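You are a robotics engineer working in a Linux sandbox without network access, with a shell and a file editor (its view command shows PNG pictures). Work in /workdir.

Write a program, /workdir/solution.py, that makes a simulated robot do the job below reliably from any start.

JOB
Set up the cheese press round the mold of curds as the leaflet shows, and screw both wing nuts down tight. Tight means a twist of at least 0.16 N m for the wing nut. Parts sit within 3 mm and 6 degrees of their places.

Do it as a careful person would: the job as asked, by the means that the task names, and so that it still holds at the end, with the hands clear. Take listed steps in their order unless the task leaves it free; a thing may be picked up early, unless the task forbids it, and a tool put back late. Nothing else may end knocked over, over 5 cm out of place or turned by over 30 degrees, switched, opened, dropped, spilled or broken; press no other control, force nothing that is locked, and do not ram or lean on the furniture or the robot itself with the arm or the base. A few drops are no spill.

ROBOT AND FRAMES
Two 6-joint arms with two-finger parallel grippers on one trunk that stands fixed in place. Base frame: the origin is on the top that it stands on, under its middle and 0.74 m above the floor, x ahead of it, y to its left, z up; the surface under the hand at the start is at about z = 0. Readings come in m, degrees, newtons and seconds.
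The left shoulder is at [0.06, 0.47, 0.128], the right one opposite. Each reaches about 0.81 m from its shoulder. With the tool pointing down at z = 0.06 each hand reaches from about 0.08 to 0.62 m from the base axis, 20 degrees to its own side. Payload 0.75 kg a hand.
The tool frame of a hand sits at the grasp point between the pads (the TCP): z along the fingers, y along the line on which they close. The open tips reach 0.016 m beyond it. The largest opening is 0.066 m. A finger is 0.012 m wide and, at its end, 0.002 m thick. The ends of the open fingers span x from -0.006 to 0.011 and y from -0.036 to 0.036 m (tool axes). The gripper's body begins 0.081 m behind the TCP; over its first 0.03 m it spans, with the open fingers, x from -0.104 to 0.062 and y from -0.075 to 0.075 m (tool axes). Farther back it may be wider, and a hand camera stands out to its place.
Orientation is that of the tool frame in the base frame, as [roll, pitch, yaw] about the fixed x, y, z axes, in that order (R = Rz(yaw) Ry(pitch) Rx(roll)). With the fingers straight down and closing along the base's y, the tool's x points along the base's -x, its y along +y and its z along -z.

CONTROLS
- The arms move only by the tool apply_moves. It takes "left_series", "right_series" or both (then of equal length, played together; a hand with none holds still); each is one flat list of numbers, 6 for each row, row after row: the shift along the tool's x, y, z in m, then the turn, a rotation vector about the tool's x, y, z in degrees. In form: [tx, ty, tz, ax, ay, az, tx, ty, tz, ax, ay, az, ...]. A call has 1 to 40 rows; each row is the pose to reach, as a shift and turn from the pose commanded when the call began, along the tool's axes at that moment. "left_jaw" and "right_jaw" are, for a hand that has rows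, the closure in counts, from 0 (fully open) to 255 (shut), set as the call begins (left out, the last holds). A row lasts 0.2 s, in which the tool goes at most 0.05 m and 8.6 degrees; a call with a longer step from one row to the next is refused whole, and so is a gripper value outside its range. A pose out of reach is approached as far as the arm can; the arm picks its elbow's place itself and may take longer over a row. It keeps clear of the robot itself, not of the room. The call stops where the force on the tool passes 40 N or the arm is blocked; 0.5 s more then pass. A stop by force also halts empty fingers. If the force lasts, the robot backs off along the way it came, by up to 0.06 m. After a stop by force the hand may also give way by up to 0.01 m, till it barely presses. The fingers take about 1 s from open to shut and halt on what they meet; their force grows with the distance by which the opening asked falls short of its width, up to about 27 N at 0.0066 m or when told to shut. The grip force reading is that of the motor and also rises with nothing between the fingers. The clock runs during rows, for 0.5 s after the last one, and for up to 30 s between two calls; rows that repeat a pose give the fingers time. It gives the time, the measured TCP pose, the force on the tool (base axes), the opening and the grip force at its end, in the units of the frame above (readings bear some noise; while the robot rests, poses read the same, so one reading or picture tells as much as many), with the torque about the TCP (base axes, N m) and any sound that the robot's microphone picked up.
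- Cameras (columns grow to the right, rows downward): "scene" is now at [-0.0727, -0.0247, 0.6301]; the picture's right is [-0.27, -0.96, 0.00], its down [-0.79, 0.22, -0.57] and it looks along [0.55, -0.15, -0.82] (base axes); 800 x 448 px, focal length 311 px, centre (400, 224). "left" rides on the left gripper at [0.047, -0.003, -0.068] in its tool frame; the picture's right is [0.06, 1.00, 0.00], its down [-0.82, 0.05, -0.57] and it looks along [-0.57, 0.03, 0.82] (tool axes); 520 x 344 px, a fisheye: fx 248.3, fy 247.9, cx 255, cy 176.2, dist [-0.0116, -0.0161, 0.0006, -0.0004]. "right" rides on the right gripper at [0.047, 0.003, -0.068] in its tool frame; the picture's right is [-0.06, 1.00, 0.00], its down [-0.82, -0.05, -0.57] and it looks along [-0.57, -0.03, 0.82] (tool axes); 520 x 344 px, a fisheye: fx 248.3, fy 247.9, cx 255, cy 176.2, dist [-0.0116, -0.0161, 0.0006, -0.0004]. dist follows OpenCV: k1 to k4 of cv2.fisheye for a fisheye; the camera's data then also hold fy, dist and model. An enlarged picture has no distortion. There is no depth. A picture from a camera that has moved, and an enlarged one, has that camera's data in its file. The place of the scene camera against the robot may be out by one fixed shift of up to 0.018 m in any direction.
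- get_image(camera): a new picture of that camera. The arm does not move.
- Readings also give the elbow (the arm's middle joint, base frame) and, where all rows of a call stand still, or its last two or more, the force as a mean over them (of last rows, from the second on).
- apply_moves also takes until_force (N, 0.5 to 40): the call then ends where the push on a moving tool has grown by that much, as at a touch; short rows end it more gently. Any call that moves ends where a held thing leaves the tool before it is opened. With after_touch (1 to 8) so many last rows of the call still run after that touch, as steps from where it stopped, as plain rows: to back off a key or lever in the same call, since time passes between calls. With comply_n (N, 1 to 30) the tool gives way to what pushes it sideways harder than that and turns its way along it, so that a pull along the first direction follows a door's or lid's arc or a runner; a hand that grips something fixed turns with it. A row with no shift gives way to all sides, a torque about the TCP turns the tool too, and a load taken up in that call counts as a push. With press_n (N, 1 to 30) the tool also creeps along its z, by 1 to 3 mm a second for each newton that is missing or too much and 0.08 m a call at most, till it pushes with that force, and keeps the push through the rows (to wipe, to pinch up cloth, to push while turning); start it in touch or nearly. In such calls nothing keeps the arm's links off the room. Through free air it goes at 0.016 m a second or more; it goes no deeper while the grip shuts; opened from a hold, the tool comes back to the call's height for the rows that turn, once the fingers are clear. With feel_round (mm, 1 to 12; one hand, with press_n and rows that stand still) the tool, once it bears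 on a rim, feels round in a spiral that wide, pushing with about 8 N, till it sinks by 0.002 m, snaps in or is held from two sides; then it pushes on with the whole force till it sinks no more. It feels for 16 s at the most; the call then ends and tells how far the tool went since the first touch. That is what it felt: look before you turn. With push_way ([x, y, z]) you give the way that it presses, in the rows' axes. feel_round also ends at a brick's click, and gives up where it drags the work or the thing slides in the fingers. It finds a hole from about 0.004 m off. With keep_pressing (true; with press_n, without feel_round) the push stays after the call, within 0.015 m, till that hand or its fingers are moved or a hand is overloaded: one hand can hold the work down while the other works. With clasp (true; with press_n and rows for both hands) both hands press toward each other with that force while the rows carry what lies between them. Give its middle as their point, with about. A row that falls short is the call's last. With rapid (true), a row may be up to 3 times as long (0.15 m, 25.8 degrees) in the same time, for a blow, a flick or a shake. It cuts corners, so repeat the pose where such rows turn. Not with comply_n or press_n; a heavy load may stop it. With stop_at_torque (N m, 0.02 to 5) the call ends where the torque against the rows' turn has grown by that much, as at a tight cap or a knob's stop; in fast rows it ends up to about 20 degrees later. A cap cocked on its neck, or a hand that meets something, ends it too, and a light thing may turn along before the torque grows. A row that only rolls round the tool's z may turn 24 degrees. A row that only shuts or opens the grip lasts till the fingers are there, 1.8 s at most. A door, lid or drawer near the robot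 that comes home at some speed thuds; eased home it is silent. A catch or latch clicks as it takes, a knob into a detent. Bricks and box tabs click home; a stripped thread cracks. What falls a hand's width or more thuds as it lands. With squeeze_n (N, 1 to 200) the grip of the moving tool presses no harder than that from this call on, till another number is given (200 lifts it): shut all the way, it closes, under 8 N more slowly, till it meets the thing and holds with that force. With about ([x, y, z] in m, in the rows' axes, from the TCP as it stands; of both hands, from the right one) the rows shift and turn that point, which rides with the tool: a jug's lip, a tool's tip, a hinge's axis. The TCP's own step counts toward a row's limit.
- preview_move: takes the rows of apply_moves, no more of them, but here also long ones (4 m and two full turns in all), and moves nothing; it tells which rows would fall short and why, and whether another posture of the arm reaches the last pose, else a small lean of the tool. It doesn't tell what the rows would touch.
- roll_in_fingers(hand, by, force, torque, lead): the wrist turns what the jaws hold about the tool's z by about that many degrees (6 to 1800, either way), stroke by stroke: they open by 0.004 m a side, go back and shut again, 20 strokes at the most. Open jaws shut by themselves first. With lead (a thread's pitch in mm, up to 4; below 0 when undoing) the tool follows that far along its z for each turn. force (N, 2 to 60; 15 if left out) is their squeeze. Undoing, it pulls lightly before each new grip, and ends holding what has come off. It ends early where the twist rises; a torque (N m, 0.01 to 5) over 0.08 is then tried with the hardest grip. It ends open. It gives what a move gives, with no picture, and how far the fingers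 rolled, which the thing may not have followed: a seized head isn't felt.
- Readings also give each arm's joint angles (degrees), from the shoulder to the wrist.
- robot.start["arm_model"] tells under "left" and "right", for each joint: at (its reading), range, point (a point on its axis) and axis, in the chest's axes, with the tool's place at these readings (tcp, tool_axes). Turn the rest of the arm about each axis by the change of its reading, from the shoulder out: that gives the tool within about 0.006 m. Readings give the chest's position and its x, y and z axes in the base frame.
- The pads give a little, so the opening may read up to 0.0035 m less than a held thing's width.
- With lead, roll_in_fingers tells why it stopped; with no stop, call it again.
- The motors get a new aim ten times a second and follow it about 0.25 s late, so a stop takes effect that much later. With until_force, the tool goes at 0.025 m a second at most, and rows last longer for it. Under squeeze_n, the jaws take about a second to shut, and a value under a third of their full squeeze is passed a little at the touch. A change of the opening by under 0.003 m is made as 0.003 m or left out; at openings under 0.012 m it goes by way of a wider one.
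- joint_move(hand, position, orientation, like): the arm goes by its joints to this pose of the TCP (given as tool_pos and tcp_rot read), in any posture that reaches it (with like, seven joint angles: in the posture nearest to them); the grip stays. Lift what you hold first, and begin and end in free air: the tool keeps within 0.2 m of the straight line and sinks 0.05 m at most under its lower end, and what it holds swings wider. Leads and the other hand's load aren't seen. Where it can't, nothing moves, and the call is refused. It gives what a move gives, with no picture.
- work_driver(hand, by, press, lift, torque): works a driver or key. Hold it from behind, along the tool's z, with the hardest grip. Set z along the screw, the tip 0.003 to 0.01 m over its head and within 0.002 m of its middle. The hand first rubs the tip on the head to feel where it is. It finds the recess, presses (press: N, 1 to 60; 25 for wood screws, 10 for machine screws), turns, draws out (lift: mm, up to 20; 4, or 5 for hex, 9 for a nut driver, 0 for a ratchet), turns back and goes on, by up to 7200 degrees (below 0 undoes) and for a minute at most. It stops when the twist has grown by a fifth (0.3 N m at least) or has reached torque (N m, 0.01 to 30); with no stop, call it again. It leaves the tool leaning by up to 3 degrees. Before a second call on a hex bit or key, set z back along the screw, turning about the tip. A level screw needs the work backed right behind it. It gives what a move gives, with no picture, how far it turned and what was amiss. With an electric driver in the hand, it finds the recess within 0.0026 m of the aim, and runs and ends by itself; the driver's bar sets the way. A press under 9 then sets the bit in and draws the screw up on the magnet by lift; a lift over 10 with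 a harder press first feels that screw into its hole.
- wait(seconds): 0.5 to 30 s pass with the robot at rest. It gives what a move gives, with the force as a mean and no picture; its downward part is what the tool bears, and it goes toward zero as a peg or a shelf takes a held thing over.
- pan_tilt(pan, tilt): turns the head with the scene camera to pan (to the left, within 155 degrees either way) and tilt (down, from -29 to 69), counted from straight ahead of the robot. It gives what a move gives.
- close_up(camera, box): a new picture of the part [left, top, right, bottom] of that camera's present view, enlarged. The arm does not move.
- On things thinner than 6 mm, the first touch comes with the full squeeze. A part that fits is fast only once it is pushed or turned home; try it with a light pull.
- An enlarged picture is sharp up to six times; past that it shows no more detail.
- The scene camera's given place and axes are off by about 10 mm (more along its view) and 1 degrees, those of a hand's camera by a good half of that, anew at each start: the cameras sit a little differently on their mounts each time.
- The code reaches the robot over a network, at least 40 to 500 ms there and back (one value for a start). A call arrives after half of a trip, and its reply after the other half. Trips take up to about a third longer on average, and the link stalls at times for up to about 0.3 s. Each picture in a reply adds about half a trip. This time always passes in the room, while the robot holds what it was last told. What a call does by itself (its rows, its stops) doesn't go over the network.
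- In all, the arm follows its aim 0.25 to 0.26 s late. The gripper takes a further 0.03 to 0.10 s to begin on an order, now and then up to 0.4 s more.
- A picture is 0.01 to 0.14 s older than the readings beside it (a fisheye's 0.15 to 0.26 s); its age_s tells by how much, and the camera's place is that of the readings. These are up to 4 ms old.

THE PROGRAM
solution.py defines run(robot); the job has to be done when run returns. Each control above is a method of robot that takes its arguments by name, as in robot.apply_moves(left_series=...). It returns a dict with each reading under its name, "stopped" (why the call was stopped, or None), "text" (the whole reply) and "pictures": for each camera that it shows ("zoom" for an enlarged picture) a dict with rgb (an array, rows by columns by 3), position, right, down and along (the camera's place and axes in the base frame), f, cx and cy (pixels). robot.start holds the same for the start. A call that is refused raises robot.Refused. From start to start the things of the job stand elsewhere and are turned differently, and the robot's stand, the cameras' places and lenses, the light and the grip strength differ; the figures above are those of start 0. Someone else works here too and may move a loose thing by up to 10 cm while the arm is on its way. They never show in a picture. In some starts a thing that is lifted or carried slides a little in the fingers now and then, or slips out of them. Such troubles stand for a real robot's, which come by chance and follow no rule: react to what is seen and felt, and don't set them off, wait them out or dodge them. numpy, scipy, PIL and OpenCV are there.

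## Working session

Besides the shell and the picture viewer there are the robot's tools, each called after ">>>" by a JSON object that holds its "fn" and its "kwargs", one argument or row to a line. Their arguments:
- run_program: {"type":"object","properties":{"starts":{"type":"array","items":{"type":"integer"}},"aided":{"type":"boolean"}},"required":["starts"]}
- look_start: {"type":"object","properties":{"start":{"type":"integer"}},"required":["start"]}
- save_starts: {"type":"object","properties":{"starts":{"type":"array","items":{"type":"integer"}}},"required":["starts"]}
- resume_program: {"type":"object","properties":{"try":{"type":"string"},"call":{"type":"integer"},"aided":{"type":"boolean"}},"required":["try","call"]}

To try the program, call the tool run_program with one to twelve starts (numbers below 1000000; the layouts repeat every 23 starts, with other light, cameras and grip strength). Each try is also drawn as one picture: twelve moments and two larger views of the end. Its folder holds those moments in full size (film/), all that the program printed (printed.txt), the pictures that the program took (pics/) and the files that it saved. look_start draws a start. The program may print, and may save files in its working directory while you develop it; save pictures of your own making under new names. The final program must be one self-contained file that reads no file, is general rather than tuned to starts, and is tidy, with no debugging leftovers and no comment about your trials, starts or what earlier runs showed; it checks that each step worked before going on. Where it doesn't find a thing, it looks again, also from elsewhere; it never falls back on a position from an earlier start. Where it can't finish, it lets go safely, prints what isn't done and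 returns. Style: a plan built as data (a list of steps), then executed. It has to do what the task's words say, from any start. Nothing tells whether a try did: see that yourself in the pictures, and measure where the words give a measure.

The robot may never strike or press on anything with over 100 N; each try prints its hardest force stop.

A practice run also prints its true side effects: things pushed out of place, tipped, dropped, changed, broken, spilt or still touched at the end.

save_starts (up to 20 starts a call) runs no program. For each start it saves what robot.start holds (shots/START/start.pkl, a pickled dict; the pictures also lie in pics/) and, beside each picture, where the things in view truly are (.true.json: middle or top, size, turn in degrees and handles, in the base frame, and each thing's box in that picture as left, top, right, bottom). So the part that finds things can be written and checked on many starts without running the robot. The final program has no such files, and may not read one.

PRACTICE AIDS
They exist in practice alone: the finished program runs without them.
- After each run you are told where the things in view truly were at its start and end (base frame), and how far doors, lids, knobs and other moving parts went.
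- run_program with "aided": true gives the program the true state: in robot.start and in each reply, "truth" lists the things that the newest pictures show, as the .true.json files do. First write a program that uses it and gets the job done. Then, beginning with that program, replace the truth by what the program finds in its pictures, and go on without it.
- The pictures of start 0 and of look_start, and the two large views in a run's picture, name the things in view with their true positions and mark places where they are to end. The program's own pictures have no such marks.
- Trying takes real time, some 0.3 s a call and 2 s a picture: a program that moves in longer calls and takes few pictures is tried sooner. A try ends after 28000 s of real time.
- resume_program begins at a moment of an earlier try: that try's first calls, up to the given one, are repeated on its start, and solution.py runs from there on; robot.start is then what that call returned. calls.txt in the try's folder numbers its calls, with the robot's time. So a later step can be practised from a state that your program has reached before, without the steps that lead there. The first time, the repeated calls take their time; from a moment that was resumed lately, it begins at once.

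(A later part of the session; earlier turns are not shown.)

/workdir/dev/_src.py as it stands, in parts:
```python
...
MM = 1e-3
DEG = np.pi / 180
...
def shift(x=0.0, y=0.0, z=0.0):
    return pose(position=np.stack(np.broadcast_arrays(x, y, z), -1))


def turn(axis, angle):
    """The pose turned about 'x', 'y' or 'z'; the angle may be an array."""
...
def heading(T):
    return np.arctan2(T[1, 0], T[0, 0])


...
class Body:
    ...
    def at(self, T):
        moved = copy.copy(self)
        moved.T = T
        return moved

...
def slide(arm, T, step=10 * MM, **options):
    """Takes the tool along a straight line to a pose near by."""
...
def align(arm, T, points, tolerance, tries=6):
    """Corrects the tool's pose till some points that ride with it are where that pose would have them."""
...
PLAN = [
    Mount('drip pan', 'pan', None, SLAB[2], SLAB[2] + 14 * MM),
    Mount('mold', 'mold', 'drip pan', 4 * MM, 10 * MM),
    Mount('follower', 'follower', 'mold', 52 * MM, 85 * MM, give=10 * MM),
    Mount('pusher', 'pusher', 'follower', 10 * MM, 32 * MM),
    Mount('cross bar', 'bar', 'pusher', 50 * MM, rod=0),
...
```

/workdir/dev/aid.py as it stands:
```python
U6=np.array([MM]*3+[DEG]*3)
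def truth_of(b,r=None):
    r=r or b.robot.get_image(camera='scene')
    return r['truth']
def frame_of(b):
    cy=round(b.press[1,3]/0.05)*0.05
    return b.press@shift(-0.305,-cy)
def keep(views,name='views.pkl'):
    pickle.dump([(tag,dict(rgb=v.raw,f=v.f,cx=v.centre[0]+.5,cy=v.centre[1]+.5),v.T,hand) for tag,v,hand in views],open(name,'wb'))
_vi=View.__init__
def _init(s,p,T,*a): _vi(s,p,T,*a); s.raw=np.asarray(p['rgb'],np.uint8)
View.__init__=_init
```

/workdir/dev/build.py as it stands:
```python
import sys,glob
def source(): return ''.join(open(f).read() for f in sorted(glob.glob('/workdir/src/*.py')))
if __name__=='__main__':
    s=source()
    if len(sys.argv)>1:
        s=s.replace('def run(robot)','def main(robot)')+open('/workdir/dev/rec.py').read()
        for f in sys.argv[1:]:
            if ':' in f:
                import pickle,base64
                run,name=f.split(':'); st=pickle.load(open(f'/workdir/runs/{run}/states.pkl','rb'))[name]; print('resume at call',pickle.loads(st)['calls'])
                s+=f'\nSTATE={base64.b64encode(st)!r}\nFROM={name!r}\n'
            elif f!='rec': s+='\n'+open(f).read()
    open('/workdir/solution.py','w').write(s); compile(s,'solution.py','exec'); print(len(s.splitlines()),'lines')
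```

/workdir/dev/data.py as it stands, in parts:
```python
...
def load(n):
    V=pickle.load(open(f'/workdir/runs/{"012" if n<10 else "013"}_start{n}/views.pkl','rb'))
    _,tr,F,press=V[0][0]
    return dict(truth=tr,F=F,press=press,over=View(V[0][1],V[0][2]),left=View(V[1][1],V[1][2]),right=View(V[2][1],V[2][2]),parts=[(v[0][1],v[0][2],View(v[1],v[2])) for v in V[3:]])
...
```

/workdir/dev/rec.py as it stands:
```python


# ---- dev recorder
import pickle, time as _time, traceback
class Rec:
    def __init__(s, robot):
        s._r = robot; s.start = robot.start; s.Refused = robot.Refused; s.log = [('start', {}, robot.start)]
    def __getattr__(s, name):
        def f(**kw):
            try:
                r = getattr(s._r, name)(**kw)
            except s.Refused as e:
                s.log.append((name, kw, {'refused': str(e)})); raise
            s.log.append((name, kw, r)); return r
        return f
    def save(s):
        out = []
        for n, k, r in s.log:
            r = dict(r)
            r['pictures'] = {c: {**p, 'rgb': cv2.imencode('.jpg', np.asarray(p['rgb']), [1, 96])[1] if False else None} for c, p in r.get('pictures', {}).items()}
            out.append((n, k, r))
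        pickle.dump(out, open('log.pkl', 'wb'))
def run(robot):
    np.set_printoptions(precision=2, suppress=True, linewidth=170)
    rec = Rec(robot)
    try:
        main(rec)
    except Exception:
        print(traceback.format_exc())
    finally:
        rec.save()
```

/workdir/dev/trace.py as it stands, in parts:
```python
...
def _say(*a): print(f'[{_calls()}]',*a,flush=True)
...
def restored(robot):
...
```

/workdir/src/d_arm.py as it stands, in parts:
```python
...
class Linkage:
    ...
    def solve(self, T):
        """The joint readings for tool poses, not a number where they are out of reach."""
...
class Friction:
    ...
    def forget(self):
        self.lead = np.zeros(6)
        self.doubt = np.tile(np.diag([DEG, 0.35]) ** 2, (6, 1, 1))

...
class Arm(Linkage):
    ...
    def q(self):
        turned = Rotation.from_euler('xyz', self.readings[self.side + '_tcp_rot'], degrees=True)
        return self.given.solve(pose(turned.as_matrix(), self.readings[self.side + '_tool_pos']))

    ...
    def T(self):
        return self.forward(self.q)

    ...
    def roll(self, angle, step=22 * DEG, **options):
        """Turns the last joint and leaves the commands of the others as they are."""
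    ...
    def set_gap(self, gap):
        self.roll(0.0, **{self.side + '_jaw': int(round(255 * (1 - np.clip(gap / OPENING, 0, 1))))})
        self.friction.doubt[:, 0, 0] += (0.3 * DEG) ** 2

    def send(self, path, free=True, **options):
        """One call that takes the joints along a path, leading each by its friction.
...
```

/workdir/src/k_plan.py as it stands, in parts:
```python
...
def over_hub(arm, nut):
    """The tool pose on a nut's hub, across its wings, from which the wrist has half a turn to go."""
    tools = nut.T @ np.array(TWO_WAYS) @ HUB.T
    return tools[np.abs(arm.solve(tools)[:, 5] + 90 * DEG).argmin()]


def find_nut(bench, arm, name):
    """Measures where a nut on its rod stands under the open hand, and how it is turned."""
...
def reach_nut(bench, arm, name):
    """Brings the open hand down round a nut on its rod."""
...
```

View /workdir/runs/023_start4/film.png

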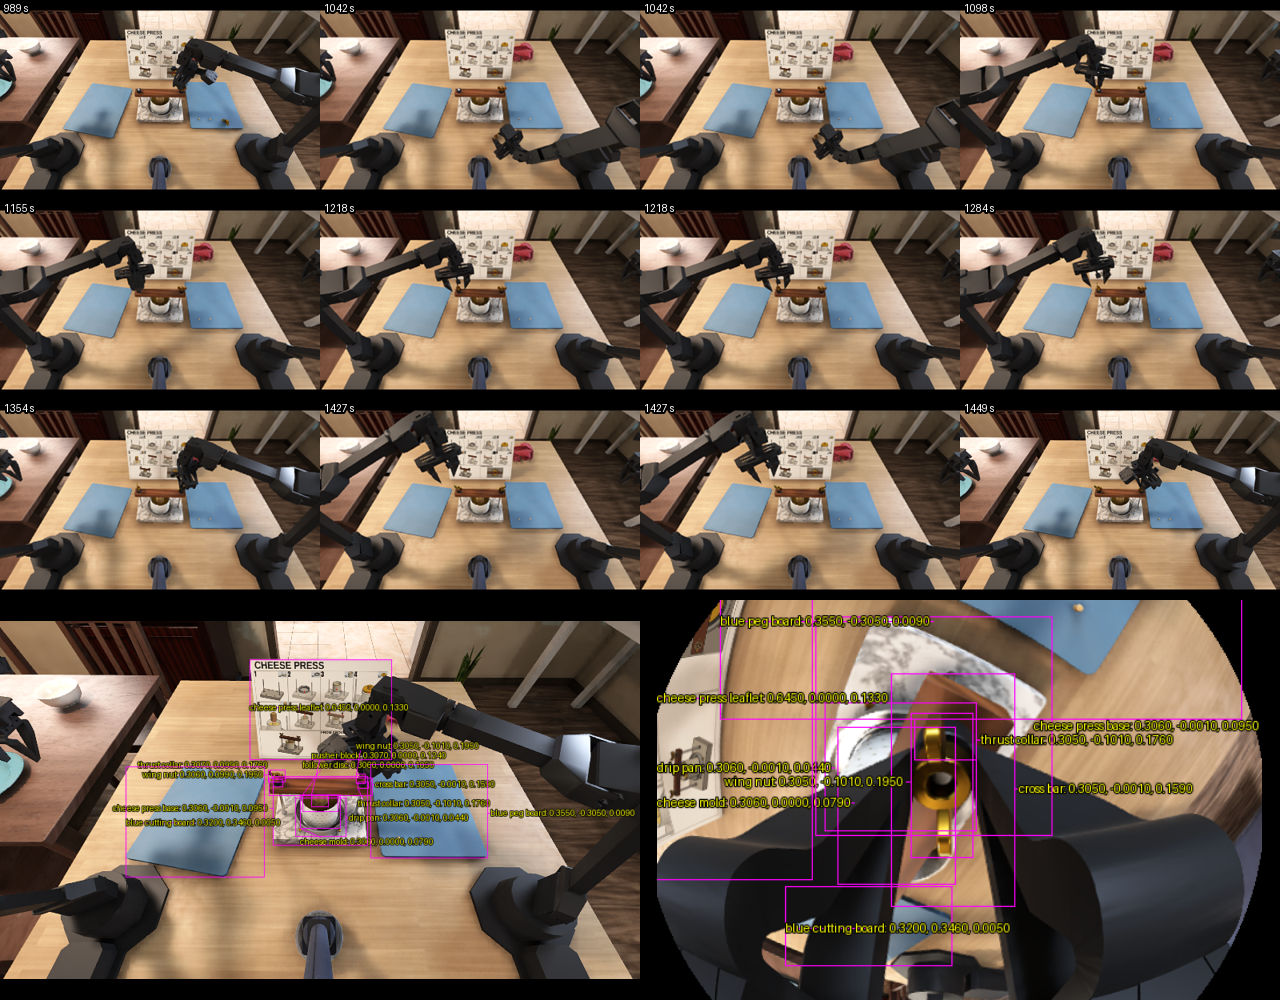

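```bash
cd /workdir; python3 - <<'E'
import pickle
L=pickle.load(open('runs/023_start4/log.pkl','rb'))
print([t for t in L[200][2]['truth'] if 'nut' in t['name']])
for i,(n,k,r) in enumerate(L):
    if i>=180 and n=='apply_moves':
        s='left' if 'left_series' in k else 'right'
        if 'refused' in r: continue
        if r[s+'_finger_gap']<0.03 or L[i-1][2].get(s+'_finger_gap',1)<0.03 or  L[i-2][2].get(s+'_finger_gap',1)<0.03:
            print(i,s,k.get('stop_at_torque'),r['clock'],r[s+'_joint angles'][6],r[s+'_ft_torque'],r[s+'_finger_gap'],r[s+'_gripper_force'],[(t['centre'][1],{a:b for a,b in t.items() if a not in('name','centre','size','box','boxes')}) for t in r['truth'] if 'nut' in t['name']])
E
```

```text
[{'name': 'wing nut', 'centre': [0.306, 0.099, 0.195], 'size': [0.042, 0.018, 0.023], 'yaw': -159.0, 'tilt': 0, 'foot_top_z': [0.184, 0.207]}, {'name': 'wing nut', 'centre': [0.305, -0.101, 0.195], 'size': [0.042, 0.018, 0.023], 'yaw': 120.0, 'tilt': 0, 'foot_top_z': [0.184, 0.206]}]
182 right None 1348.0 -32.2 [-0.09, 0.1, -0.03] 0.0168 33.3 [(0.099, {'yaw': -159.0, 'tilt': 0, 'foot_top_z': [0.184, 0.207]}), (-0.101, {'yaw': -94.0, 'tilt': 0, 'foot_top_z': [0.184, 0.207]})]
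183 right 0.25 1354.0 133.2 [-0.03, 0.0, -0.09] 0.0156 32.9 [(0.099, {'yaw': -159.0, 'tilt': 0, 'foot_top_z': [0.184, 0.207]}), (-0.101, {'yaw': 126.0, 'tilt': 0, 'foot_top_z': [0.184, 0.206]})]
184 right None 1355.0 133.1 [0.03, -0.06, -0.06] 0.0156 33.2 [(0.099, {'yaw': -159.0, 'tilt': 0, 'foot_top_z': [0.184, 0.207]}), (-0.101, {'yaw': 126.0, 'tilt': 0, 'foot_top_z': [0.184, 0.206]})]
185 right None 1357.0 132.7 [0.0, -0.05, 0.02] 0.0556 0.2 [(0.099, {'yaw': -159.0, 'tilt': 0, 'foot_top_z': [0.184, 0.207]}), (-0.101, {'yaw': 126.0, 'tilt': 0, 'foot_top_z': [0.184, 0.206]})]
186 right None 1360.1 -47.2 [0.02, -0.02, -0.03] 0.0556 0.0 [(0.099, {'yaw': -159.0, 'tilt': 0, 'foot_top_z': [0.184, 0.207]}), (-0.101, {'yaw': 126.0, 'tilt': 0, 'foot_top_z': [0.184, 0.206]})]
194 right None 1371.9 -72.9 [-0.11, 0.1, 0.03] 0.0168 33.0 [(0.099, {'yaw': -159.0, 'tilt': 0, 'foot_top_z': [0.184, 0.207]}), (-0.101, {'yaw': 126.0, 'tilt': 0, 'foot_top_z': [0.184, 0.206]})]
195 right 0.25 1374.2 -44.2 [-0.09, -0.06, -0.16] 0.0156 32.7 [(0.099, {'yaw': -159.0, 'tilt': 0, 'foot_top_z': [0.184, 0.207]}), (-0.101, {'yaw': 120.0, 'tilt': 0, 'foot_top_z': [0.184, 0.206]})]
196 right None 1375.2 -44.3 [0.02, -0.08, -0.16] 0.0156 33.0 [(0.099, {'yaw': -159.0, 'tilt': 0, 'foot_top_z': [0.184, 0.207]}), (-0.101, {'yaw': 120.0, 'tilt': 0, 'foot_top_z': [0.184, 0.206]})]
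197 right None 1377.0 -45.2 [0.01, -0.03, 0.03] 0.0556 0.1 [(0.099, {'yaw': -159.0, 'tilt': 0, 'foot_top_z': [0.184, 0.207]}), (-0.101, {'yaw': 120.0, 'tilt': 0, 'foot_top_z': [0.184, 0.206]})]
198 right None 1379.0 -46.3 [0.11, 0.04, 0.01] 0.0556 0.0 [(0.099, {'yaw': -159.0, 'tilt': 0, 'foot_top_z': [0.184, 0.207]}), (-0.101, {'yaw': 120.0, 'tilt': 0, 'foot_top_z': [0.184, 0.206]})]
208 left None 1400.5 78.0 [0.08, 0.05, 0.02] 0.0168 33.2 [(0.099, {'yaw': -159.0, 'tilt': 0, 'foot_top_z': [0.184, 0.207]}), (-0.101, {'yaw': 120.0, 'tilt': 0, 'foot_top_z': [0.184, 0.206]})]
209 left 0.25 1406.2 -78.9 [0.03, 0.05, -0.07] 0.0156 33.2 [(0.099, {'yaw': 68.0, 'tilt': 0, 'foot_top_z': [0.184, 0.206]}), (-0.101, {'yaw': 120.0, 'tilt': 0, 'foot_top_z': [0.184, 0.206]})]
210 left None 1407.2 -78.7 [-0.04, 0.01, -0.07] 0.0156 32.9 [(0.099, {'yaw': 68.0, 'tilt': 0, 'foot_top_z': [0.184, 0.206]}), (-0.101, {'yaw': 120.0, 'tilt': 0, 'foot_top_z': [0.184, 0.206]})]
211 left None 1409.2 -78.4 [-0.04, -0.08, 0.01] 0.0556 0.0 [(0.099, {'yaw': 68.0, 'tilt': 0, 'foot_top_z': [0.184, 0.206]}), (-0.101, {'yaw': 120.0, 'tilt': 0, 'foot_top_z': [0.184, 0.206]})]
212 left None 1412.2 101.1 [-0.08, -0.02, 0.03] 0.0556 0.1 [(0.099, {'yaw': 68.0, 'tilt': 0, 'foot_top_z': [0.184, 0.206]}), (-0.101, {'yaw': 120.0, 'tilt': 0, 'foot_top_z': [0.184, 0.206]})]
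215 left None 1418.0 126.2 [0.07, 0.0, -0.02] 0.0168 33.4 [(0.099, {'yaw': 68.0, 'tilt': 0, 'foot_top_z': [0.184, 0.206]}), (-0.101, {'yaw': 120.0, 'tilt': 0, 'foot_top_z': [0.184, 0.206]})]
216 left 0.25 1420.3 97.7 [0.06, -0.01, -0.06] 0.0156 32.9 [(0.099, {'yaw': 66.0, 'tilt': 0, 'foot_top_z': [0.184, 0.206]}), (-0.101, {'yaw': 120.0, 'tilt': 0, 'foot_top_z': [0.184, 0.206]})]
217 left None 1421.3 97.8 [-0.08, -0.02, -0.06] 0.0156 32.7 [(0.099, {'yaw': 66.0, 'tilt': 0, 'foot_top_z': [0.184, 0.206]}), (-0.101, {'yaw': 120.0, 'tilt': 0, 'foot_top_z': [0.184, 0.206]})]
218 left None 1423.1 98.0 [0.0, -0.03, 0.01] 0.0556 0.1 [(0.099, {'yaw': 66.0, 'tilt': 0, 'foot_top_z': [0.184, 0.206]}), (-0.101, {'yaw': 120.0, 'tilt': 0, 'foot_top_z': [0.184, 0.206]})]
219 left None 1425.1 98.6 [-0.13, -0.02, 0.02] 0.0556 0.0 [(0.099, {'yaw': 66.0, 'tilt': 0, 'foot_top_z': [0.184, 0.206]}), (-0.101, {'yaw': 120.0, 'tilt': 0, 'foot_top_z': [0.184, 0.206]})]
230 right None 1448.7 -66.9 [-0.04, 0.13, 0.0] 0.0168 33.0 [(0.099, {'yaw': 66.0, 'tilt': 0, 'foot_top_z': [0.184, 0.206]}), (-0.101, {'yaw': 120.0, 'tilt': 0, 'foot_top_z': [0.184, 0.206]})]
```

```bash
cd /workdir; sed -n '1,3p;515,520p' runs/023_start4/calls.txt | cut -c1-150; grep -n "stop_at_torque" runs/023_start4/calls.txt | cut -c1-120 | tail -8; tail -3 runs/023_start4/calls.txt | cut -c1-150;  python3 - <<'E'
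import pickle
L=pickle.load(open('/workdir/runs/023_start4/log.pkl','rb'))
for i in (171,172,173): print(i,L[i][0],L[i][2].get('clock'))
E
grep -n " 13[12][0-9]\." runs/023_start4/calls.txt | cut -c1-100
```

```text
1 5.9 s apply_moves
2 7.1 s apply_moves
3 9.1 s apply_moves
515 989.2 s apply_moves
516 989.5 s close_up
517 990.9 s wait
518 992.9 s apply_moves
519 994.9 s apply_moves
520 998.9 s apply_moves
744 1444.5 s close_up
745 1446.7 s apply_moves
746 1448.7 s apply_moves
171 apply_moves 1323.3
172 apply_moves 1325.3
173 apply_moves 1326.8
681:681 1310.4 s apply_moves
682:682 1311.6 s apply_moves
683:683 1312.8 s apply_moves
684:684 1314.8 s apply_moves
685:685 1320.5 s apply_moves
686:686 1321.5 s apply_moves
687:687 1323.3 s apply_moves
688:688 1325.3 s apply_moves
689:689 1326.8 s apply_moves
```

```bash
cd /workdir; cat > dev/e9.py <<'E'
def main(robot):
    b=restored(robot)
    for a in b.arms: a.friction.forget()
    for k in (7,8): b.mounted[PLAN[k].name]=b.mounted[PLAN[k].name].at(shift(z=-.0009)@b.mounted[PLAN[k].name].T)
    def tr(k): return [(t['yaw'],t['foot_top_z'][0]) for t in b.robot.log[-1][2].get('truth',[]) if 'nut' in t['name'] and (t['centre'][1]>0)==k]
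    def extra(a): return [l for l in a.readings['text'].splitlines() if ':' not in l[:32] or 'sound' in l or 'crack' in l]
    def grip(a,name):
        a.roll(a.solve(over_hub(a,b.mounted[name]))[5]-a.q[5]); find_nut(b,a,name); nut=b.mounted[name]; align(a,over_hub(a,nut),FINGER_TIPS,MM); a.set_gap(0); return nut,a.q[5]
    def say(a,q0,k): _say(f'q {(a.q[5]-q0)/DEG:.1f} lead {a.friction.lead[5]/DEG:.1f} twist {a.twist:.2f} gap {a.gap/MM:.1f}',a.force,tr(k),extra(a),a.readings['stopped'] or '')
    # left: candidate procedure
    k=1; name=PLAN[8].name; a=b.arms[0]; reach_nut(b,a,name); nut,q0=grip(a,name); say(a,q0,k)
    a.roll(100*DEG); say(a,q0,k)
    for j in range(4):
        a.roll(50*DEG,2*DEG,stop_at_torque=(.12,.17,.22,.27)[j]); say(a,q0,k)
        if a.q[5]>140*DEG: break
    a.send(a.q[None],free=False); a.set_gap(.056); slide(a,shift(z=.04)@a.T)
    k=0; name=PLAN[7].name; a=b.arms[1]; reach_nut(b,a,name); nut,q0=grip(a,name); say(a,q0,k)
    a.roll(110*DEG); say(a,q0,k)
    for j in range(30):
        if a.q[5]>168*DEG: break
        a.roll(4*DEG,4*DEG); say(a,q0,k)
    a.send(a.q[None],free=False); a.set_gap(.056)
    t=[t for t in b.robot.log[-1][2]['truth'] if 'nut' in t['name'] and t['centre'][1]<0][0]
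    b.mounted[name]=nut.at(shift(*nut.T[:3,3])@turn('z',t['yaw']*DEG+heading(b.press))); nut,q0=grip(a,name); say(a,q0,k)
    a.roll(30*DEG); say(a,q0,k)
    for j in range(25):
        a.roll(5*DEG,5*DEG); say(a,q0,k)
        if abs(a.twist)>1.6: break
    a.send(a.q[None],free=False); a.set_gap(.056); slide(a,shift(z=.04)@a.T)
E
python3 dev/build.py dev/aid.py dev/trace.py "023_start4:down" dev/e9.py
```

```text
resume at call 598
1734 lines
```

>>> {"fn": "resume_program", "kwargs": {
  "try": "023_start4",
  "call": 688,
  "aided": true
}}

```text
start 4: the program ran to its end; ended at 1476 s after 83 calls; force stops 2, the hardest at 40 N; side effects: none; picture: runs/024_start4/film.png
truly, at the start (base frame, m): drip pan middle [0.183, 0.321, 0.021], turned 6.0 degrees; cheese mold middle [0.473, 0.351, 0.053], turned 65.0 degrees; follower disc middle [0.358, -0.229, 0.026], turned 158.0 degrees; pusher block middle [0.396, -0.43, 0.035], turned 18.0 degrees; cross bar middle [0.455, -0.305, 0.02], turned -90.0 degrees; thrust collar middle [0.251, -0.257, 0.017], turned 81.0 degrees; thrust collar middle [0.17, -0.269, 0.007], turned 28.0 degrees; wing nut middle [0.223, -0.354, 0.019], turned -161.0 degrees; wing nut middle [0.249, -0.44, 0.019], turned -141.0 degrees; cheese press base middle [0.305, 0.0, 0.095], turned -90.0 degrees; blue peg board middle [0.355, -0.305, 0.009], turned -90.0 degrees; cheese press leaflet middle [0.645, 0.0, 0.133], turned -90.0 degrees; blue cutting board middle [0.32, 0.346, 0.005], turned -100.0 degrees
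truly, at the end (base frame, m): drip pan middle [0.305, -0.001, 0.044], turned 2.0 degrees; cheese mold middle [0.305, 0.0, 0.079], turned 24.0 degrees; follower disc middle [0.305, 0.0, 0.105], turned -175.0 degrees; pusher block middle [0.306, 0.0, 0.124], turned 68.0 degrees; cross bar middle [0.305, -0.001, 0.159], turned -91.0 degrees; thrust collar middle [0.303, -0.101, 0.176], turned 92.0 degrees; thrust collar middle [0.306, 0.099, 0.176], turned -50.0 degrees; wing nut middle [0.307, 0.1, 0.195], turned 71.0 degrees; wing nut middle [0.303, -0.1, 0.195], turned 120.0 degrees; cheese press base middle [0.305, 0.0, 0.095], turned -91.0 degrees; blue peg board middle [0.355, -0.305, 0.009], turned -90.0 degrees; blue cutting board middle [0.32, 0.346, 0.005], turned -100.0 degrees; cheese press leaflet middle [0.645, 0.0, 0.133], turned -90.0 degrees
joints allow a turn about the tool's z of: [240.0, -100.0]"] 
[67] q 27.5 lead 2.4 twist 0.31 gap 16.0 [ 3.   4.8 -0.2] [(120.0, 0.184)] ["right joints allow a turn about the tool's z of: [210.0, -130.0]"] 
[68] q 31.8 lead 3.2 twist 0.50 gap 16.0 [ 0.5  0.  -0.9] [(120.0, 0.184)] ["right joints allow a turn about the tool's z of: [200.0, -140.0]"] 
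[69] q 34.1 lead 5.9 twist 0.88 gap 16.4 [ 3.7  3.2 -1. ] [(120.0, 0.184)] ["right joints allow a turn about the tool's z of: [200.0, -140.0]"] 
[70] q 40.7 lead 4.2 twist 0.61 gap 17.6 [4.  6.1 1. ] [(120.0, 0.184)] ["right joints allow a turn about the tool's z of: [190.0, -150.0]"] 
[71] q 45.0 lead 4.9 twist 0.83 gap 19.2 [ 6.3  6.6 -0.2] [(120.0, 0.184)] ["right joints allow a turn about the tool's z of: [190.0, -150.0]"] 
[72] q 48.0 lead 6.9 twist 1.04 gap 20.8 [ 2.3 -0.2 -5.9] [(120.0, 0.184)] ["right joints allow a turn about the tool's z of: [180.0, -160.0]"] 
[73] q 45.1 lead 0.0 twist 0.60 gap 19.2 [ 1.1  1.1 -0.2] [(120.0, 0.184)] ["right joints allow a turn about the tool's z of: [190.0, -150.0]"] stopped in row 3 (right hand): the force on the tool passed its limit at 40 N (the readings are from after the stop); the commanded pose is now the measured one
[74] q 46.7 lead 3.4 twist 0.97 gap 19.6 [ 1.7  0.6 -0.4] [(120.0, 0.184)] ["right joints allow a turn about the tool's z of: [180.0, -160.0]"] 
[75] q 44.8 lead 0.0 twist 0.62 gap 18.8 [ 1.3  0.1 -0.1] [(120.0, 0.184)] ["right joints allow a turn about the tool's z of: [190.0, -150.0]"] stopped in row 3 (right hand): the force on the tool passed its limit at 40 N (the readings are from after the stop); the commanded pose is now the measured one
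[76] q 47.1 lead 2.6 twist 0.90 gap 20.0 [2.3 1.5 1.7] [(120.0, 0.184)] ["right joints allow a turn about the tool's z of: [190.0, -160.0]"] 
[77] q 48.7 lead 6.1 twist 1.47 gap 20.4 [3.9 1.3 1.5] [(119.0, 0.184)] ["right joints allow a turn about the tool's z of: [180.0, -160.0]"] 
[78] q 46.5 lead 0.0 twist 0.67 gap 19.6 [-0.2  1.   0.8] [(119.0, 0.184)] ["right joints allow a turn about the tool's z of: [190.0, -150.0]"] stopped in row 4 (right hand): the arm was blocked; the commanded pose is now the measured one
[79] q 46.9 lead 4.6 twist 1.24 gap 19.2 [3.2 0.1 0.6] [(119.0, 0.184)] ["right joints allow a turn about the tool's z of: [180.0, -160.0]"] 
[80] q 49.4 lead 7.0 twist 1.66 gap 20.8 [ 2.8 -0.4  0.8] [(119.0, 0.184)] ["right joints allow a turn about the tool's z of: [180.0, -160.0]"] 
cpu 6
```

```bash
cd /workdir; sed 's/\["[a-z]* joints allow[^]]*\]"\]//' runs/024_start4/printed.txt | cut -c1-150 | head -48
```

```text
[9] q 0.0 lead 0.1 twist -0.01 gap 16.8 [ 2.2 -4.1  0.6] [(-161.0, 0.184)]  
[10] q 99.6 lead 0.5 twist 0.07 gap 16.8 [ 0.8 -1.8 -7.1] [(99.0, 0.184)]  
[11] q 142.6 lead 0.0 twist -0.02 gap 15.6 [-1.3  1.5 -0.1] [(80.0, 0.184)]  stopped in row 24 (left hand): the torque grew by the amount asked; the c
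[12] q 144.4 lead 0.0 twist -0.12 gap 15.6 [-1.3  1.8  0.2] [(78.0, 0.184)]  stopped in row 4 (left hand): the torque grew by the amount asked; the co
[13] q 148.6 lead 0.0 twist -0.07 gap 15.6 [ 0.1  0.6 -0.1] [(76.0, 0.184)]  stopped in row 4 (left hand): the torque grew by the amount asked; the co
[14] q 154.2 lead 0.0 twist -0.00 gap 16.0 [-0.5  1.6  0.3] [(71.0, 0.184)]  stopped in row 5 (left hand): the torque grew by the amount asked; the co
[28] q 0.0 lead -0.0 twist -0.01 gap 16.8 [-3.3 -4.4 -0.5] [(-95.0, 0.184)]  
[29] q 109.4 lead 0.6 twist 0.09 gap 16.8 [-5.2 -7.1 -0.7] [(156.0, 0.184)]  
[30] q 113.2 lead 0.8 twist 0.05 gap 16.8 [-3.5 -5.5 -0.7] [(152.0, 0.184)]  
[31] q 117.4 lead 0.6 twist 0.04 gap 16.8 [-4.8 -6.3 -1.3] [(148.0, 0.184)]  
[32] q 121.1 lead 0.9 twist 0.12 gap 16.8 [-4.5 -6.2 -1.6] [(144.0, 0.184)]  
[33] q 124.9 lead 1.1 twist 0.22 gap 16.8 [-2.7 -4.1 -0.9] [(141.0, 0.184)]  
[34] q 128.5 lead 1.5 twist 0.16 gap 16.8 [-2.2 -1.2  3.8] [(138.0, 0.184)]  
[35] q 133.1 lead 0.9 twist 0.13 gap 16.8 [-1.1 -1.5  7.8] [(138.0, 0.184)]  
[36] q 137.2 lead 0.8 twist 0.10 gap 16.8 [-5.2 -7.3 -2.4] [(138.0, 0.184)]  
[37] q 141.8 lead 0.2 twist 0.02 gap 16.4 [-4.7 -6.1  2.8] [(138.0, 0.184)]  
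[38] q 145.9 lead 0.1 twist -0.00 gap 16.0 [-3.5 -4.5  1.7] [(138.0, 0.184)]  
[39] q 149.4 lead 0.6 twist 0.14 gap 15.6 [-3.6 -7.  -1. ] [(138.0, 0.184)]  
[40] q 152.4 lead 1.5 twist 0.22 gap 15.6 [-2.2 -2.7  1.7] [(137.0, 0.184)]  
[41] q 156.3 lead 1.7 twist 0.24 gap 15.6 [-4.1 -5.1  0.7] [(134.0, 0.184)]  
[42] q 160.5 lead 1.5 twist 0.24 gap 15.6 [-1.9 -3.2  3. ] [(131.0, 0.184)]  
[43] q 163.9 lead 2.1 twist 0.27 gap 16.0 [-1.5 -2.3  3.3] [(129.0, 0.184)]  
[44] q 167.9 lead 2.1 twist 0.34 gap 16.0 [-1.1 -2.7  0.8] [(126.0, 0.184)]  
[45] q 171.6 lead 2.4 twist 0.34 gap 16.0 [-2.8 -5.2 -2.3] [(123.0, 0.184)]  
[46] q 175.1 lead 2.9 twist 0.42 gap 16.0 [-0.9  0.6  2.1] [(120.0, 0.184)]  
[47] q 177.5 lead 4.5 twist 0.60 gap 16.4 [-0.6 -1.1  6.2] [(120.0, 0.184)]  
[48] q 179.8 lead 6.2 twist 0.99 gap 16.8 [ 0.3 -2.3  4.6] [(120.0, 0.184)]  
[49] q 184.7 lead 5.3 twist 0.78 gap 18.0 [-2.  -5.1  5.2] [(120.0, 0.184)]  
[50] q 187.3 lead 6.6 twist 1.02 gap 18.4 [-4.1 -7.8 -0.1] [(120.0, 0.184)]  
[51] q 187.6 lead 10.4 twist 1.63 gap 18.4 [ -4.  -10.3   1. ] [(120.0, 0.184)]  
[52] q 185.3 lead 0.0 twist 0.57 gap 17.2 [ 0.3 -2.1 -1.9] [(120.0, 0.184)]  stopped in row 4 (right hand): the arm was blocked; the commanded pose is
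[53] q 185.9 lead 3.3 twist 0.92 gap 17.6 [ 1.2 -1.7  1.8] [(120.0, 0.184)]  
[54] q 186.2 lead 7.1 twist 1.49 gap 17.6 [ 2.2 -2.8  2.1] [(120.0, 0.184)]  
[55] q 185.1 lead 0.0 twist 0.28 gap 17.2 [-0.4 -2.7 -1.3] [(120.0, 0.184)]  stopped in row 4 (right hand): the arm was blocked; the commanded pose is
[56] q 185.3 lead 3.8 twist 0.78 gap 17.2 [ 1.7 -0.7  1. ] [(120.0, 0.184)]  
[57] q 185.5 lead 7.6 twist 1.37 gap 17.2 [ 0.5 -3.2 -1.2] [(120.0, 0.184)]  
[58] q 184.9 lead 0.0 twist 0.23 gap 16.8 [-1.2 -3.  -0.5] [(120.0, 0.184)]  stopped in row 4 (right hand): the arm was blocked; the commanded pose is
[59] q 185.1 lead 3.8 twist 0.78 gap 16.8 [-0.2 -4.1 -4.2] [(120.0, 0.184)]  
[66] q 0.0 lead -0.0 twist 0.03 gap 16.8 [ 0.7  1.  -2.9] [(120.0, 0.184)]  
[67] q 27.5 lead 2.4 twist 0.31 gap 16.0 [ 3.   4.8 -0.2] [(120.0, 0.184)]  
[68] q 31.8 lead 3.2 twist 0.50 gap 16.0 [ 0.5  0.  -0.9] [(120.0, 0.184)]  
[69] q 34.1 lead 5.9 twist 0.88 gap 16.4 [ 3.7  3.2 -1. ] [(120.0, 0.184)]  
[70] q 40.7 lead 4.2 twist 0.61 gap 17.6 [4.  6.1 1. ] [(120.0, 0.184)]  
[71] q 45.0 lead 4.9 twist 0.83 gap 19.2 [ 6.3  6.6 -0.2] [(120.0, 0.184)]  
[72] q 48.0 lead 6.9 twist 1.04 gap 20.8 [ 2.3 -0.2 -5.9] [(120.0, 0.184)]  
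[73] q 45.1 lead 0.0 twist 0.60 gap 19.2 [ 1.1  1.1 -0.2] [(120.0, 0.184)]  stopped in row 3 (right hand): the force on the tool passed its limit at 4
[74] q 46.7 lead 3.4 twist 0.97 gap 19.6 [ 1.7  0.6 -0.4] [(120.0, 0.184)]  
[75] q 44.8 lead 0.0 twist 0.62 gap 18.8 [ 1.3  0.1 -0.1] [(120.0, 0.184)]  stopped in row 3 (right hand): the force on the tool passed its limit at 4
```

```bash
cd /workdir; grep -h "held \(pan\|mold\|bar\)" runs/01[789]*/printed.txt runs/020*/printed.txt | cut -c1-130 | head; grep -h "survey" runs/01[89]*/printed.txt runs/020*/printed.txt | cut -c1-100; cat dev/data.py dev/lib.py | head -80; cat dev/t21.py
```

```text
[80]   held pan 0.66 [ 0.1  0.5  0.2 -0.2 -2.5  5.3] gap 2.4 err [ 1.16  1.65 -0.81]
[84]   held pan 0.77 [ 0.4 -0.3  2.2  4.4 -2.3  0.2] gap 2.4 err [0.81 0.98 2.68]
[98]   held pan 0.81 [ 0.2  0.  -0.9 -0.7 -1.3  0.1] gap 2.4 err [1.11 1.61 2.19]
[108]   held pan 0.83 [ 0.1 -0.1 -0.1 -0.1 -0.5 -0.1] gap 2.4 err [1.06 1.2  2.45]
[121]   held pan 0.73 [-0.4  0.3  1.   1.5  5.4  0.5] gap 2.0 err [ 1.   -0.12  5.98]
[134]   held pan 0.78 [ 0.1 -0.1 -0.3 -0.2 -1.1 -0.1] gap 2.0 err [ 1.3  -0.17  6.2 ]
[143]   held pan 0.75 [-0.  -0.   0.3 -0.7 -1.7 -0.1] gap 2.0 err [1.2  0.31 4.67]
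[81]   held pan 0.68 [-0.7  0.4  0.2 -0.2  0.3  3.5] gap 2.0 err [0.76 0.1  1.23]
[85]   held pan 0.72 [-0.2  0.2  1.9  0.3 -0.2  0.2] gap 2.0 err [-0.12  0.15  2.26]
[115]   held mold 0.74 [ 0.1  0.2  0.9  0.5  0.5 -4.1] gap 3.6 err [ 0.17 -0.08 -0.11]
[66] survey 11 s {'pan': [[182, 323, 21]], 'mold': [[472, 351, 52]], 'follower': [[355, -229, 25]], 
[16] survey 9 s {'pusher': [[371, -377, 35]], 'bar': [[451, -304, 20]], 'collar': [[247, -256, 17], 
[181] survey 2 s {'nut': [[243, -438, 19], [218, -352, 19]]}
[189] survey 2 s {'nut': [[243, -438, 19], [218, -352, 19]]}
[197] survey 2 s {'nut': [[243, -438, 19], [219, -351, 19]]}
[23] survey 2 s {'nut': [[243, -438, 19], [218, -351, 19]]}
[47] survey 2 s {'nut': [[251, -430, 19], [218, -352, 19]]}
from lib import *
def load(n):
    V=pickle.load(open(f'/workdir/runs/{"012" if n<10 else "013"}_start{n}/views.pkl','rb'))
    _,tr,F,press=V[0][0]
    return dict(truth=tr,F=F,press=press,over=View(V[0][1],V[0][2]),left=View(V[1][1],V[1][2]),right=View(V[2][1],V[2][2]),parts=[(v[0][1],v[0][2],View(v[1],v[2])) for v in V[3:]])
def u8(v): return np.clip(v.rgb,0,255).astype(np.uint8)
B={'pan':PAN,'mold':MOLD,'follower':FOLLOWER,'pusher':PUSHER,'bar':BAR,'collar':COLLAR,'nut':NUT}
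def kind_of(t): return [k for k in B if k in t['name']][0]
def true_body(t,F,sg=1):
    b=B[kind_of(t)]
    R=turn('z',t['yaw']*DEG)@turn('x',sg*t['tilt']*DEG)
    return b.at(F@pose(position=t['centre'])@R@pose(position=-b.middle))
def unpk(p):
    k,T,half=p
    if k in KINDS: return KINDS[k].shape.at(T)
    if k!='fingers': return globals()[k].at(T)
    return fingers(max(2*(half[1]-.03),0)).at(T)
def unview(v):
    p,T,sc=v; p=dict(p); p['rgb']=cv2.imdecode(p['jpg'],1); return View(p,T,[unpk(s) for s in sc])
def records(run): return pickle.load(open(f'/workdir/runs/{run}/views.pkl','rb'))
def truth_near(r,name,centre):
    c=[t for t in r['truth'] or [] if name in t['name']]
    return min(c,key=lambda t:np.linalg.norm(carry(r['F'],t['centre'])-centre)) if c else None
import sys,pickle,json,glob,time
sys.path.insert(0,'/workdir/dev')
import build
exec(compile(build.source(),'/workdir/dev/_src.py','exec'))
open('/workdir/dev/_src.py','w').write(build.source())
from PIL import Image
from mont import mont
np.set_printoptions(precision=2,suppress=True,linewidth=170)
U6=np.array([MM]*3+[DEG]*3)
class Fake:
    """kinematic stand-in"""
    class Refused(Exception): pass
    def __init__(s,n):
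        s.start=pickle.load(open(f'/workdir/shots/{n}/start.pkl','rb')); s.r=dict(s.start); s.calls=0
    def apply_moves(s,**k):
        s.calls+=1
        for h in('left','right'):
            if h+'_series' in k:
                r=np.array(k[h+'_series'][-6:]); R=Rotation.from_euler('xyz',s.r[h+'_tcp_rot'],degrees=True)
                s.r[h+'_tool_pos']=s.r[h+'_tool_pos']+R.apply(r[:3]); s.r[h+'_tcp_rot']=(R*Rotation.from_rotvec(r[3:],degrees=True)).as_euler('xyz',degrees=True)
        return dict(s.r)
def pic(f):
    p=json.load(open(f[:-4]+'.json')); p['rgb']=np.array(Image.open(f).convert('RGB')); return p
def draw(view,bodies,others=(),k=1,col=(0,255,0),sp=3):
    im=cv2.resize(np.clip(view.rgb,0,255).astype(np.uint8),None,fx=k,fy=k,interpolation=cv2.INTER_CUBIC)
    for b in bodies:
        P,_=b.outline(view.eye,sp/view.scale(b.centre),[o for o in others if o is not b])
        for u in (view.project(P)+0.5)*k-0.5:
            if abs(u).max()<5000: cv2.circle(im,tuple(np.round(u*16).astype(int).tolist()),10,col,-1,cv2.LINE_AA,4)
    return im
# offline planning test: which moves would be made
from data import *
from t16 import white_of
import os
def bench_for(n):
    d=load(n); b=Bench(Fake(n)); b.press=d['press']; b.white=white_of(d); b.park=lambda *a:None
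    b.look=lambda P: d['left' if P[:,1].mean()>0 else 'right']
    f=f'/tmp/sv{n}.pkl'
    if not os.path.exists(f):
        b.survey(); pickle.dump(([x.T for x in b.boards],{k:[x.T for x in v] for k,v in b.loose.items()}),open(f,'wb'))
    Bs,L=pickle.load(open(f,'rb')); b.boards=[s.at(T) for s,T in zip((BOARD,BOARD,PEGS),Bs)]; b.loose={k:[KINDS[k].shape.at(T) for T in v] for k,v in L.items()}
    for a in b.arms: a.shoulder=d['F']@a.shoulder
    return b,d
if __name__=='__main__':
  for n in map(int,sys.argv[1:]):
    b,d=bench_for(n); out=[]; t0=time.time()
    ln=lambda T:round(np.arccos(-T[2,2])/DEG)
    for st in PLAN[:9]:
        body=b.loose[st.kind][0]; s=st.kind[:3]+':'; place=seat(b,st); b.forget(body)
        if st.kind=='nut':
            t=min((t for t in d['truth'] if 'nut' in t['name']),key=lambda t:np.linalg.norm(carry(d['F'],t['centre'])-body.centre))
            if t['tilt']>85 and t['tilt']<95:
                ax=unit(body.T[:3,2]*[1,1,0]); T=facing(body.centre,ax,np.cross(ax,UP))@turn('z',20*DEG*(t['foot_top_z'][1]-t['foot_top_z'][0]>.03))@shift(*-body.middle); body=body.at(T)
        low=min(th.distance(body.skin(.002)).min() for th in (TABLE,*b.boards[:2]))
        body=body.at(shift(z=-low)@body.T); b.loose[st.kind].insert(0,body)
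        for i in range(4):
            try: m=next_move(b,body,place)
            except Setback: s+='FAIL'; break
            s+=f"{m.arm.side[0].upper()}{ln(m.body.T@m.grip.T)}/{ln(m.goal@m.grip.T)}{'h' if abs(m.grip.width-.013)<1e-4 else 's' if m.grip.sink else ''}({m.cost:.1f})"
            b.forget(body); body=body.at(m.goal)
            if m.place is place: break
            s+='@%d,%d '%tuple(body.centre[:2]*100)
            b.loose[st.kind].insert(0,body)
        b.forget(body); b.mounted[st.name]=body.at(place.poses[0]); out.append(s)
    print(n,' | '.join(out),round(time.time()-t0),'s',flush=True)
```

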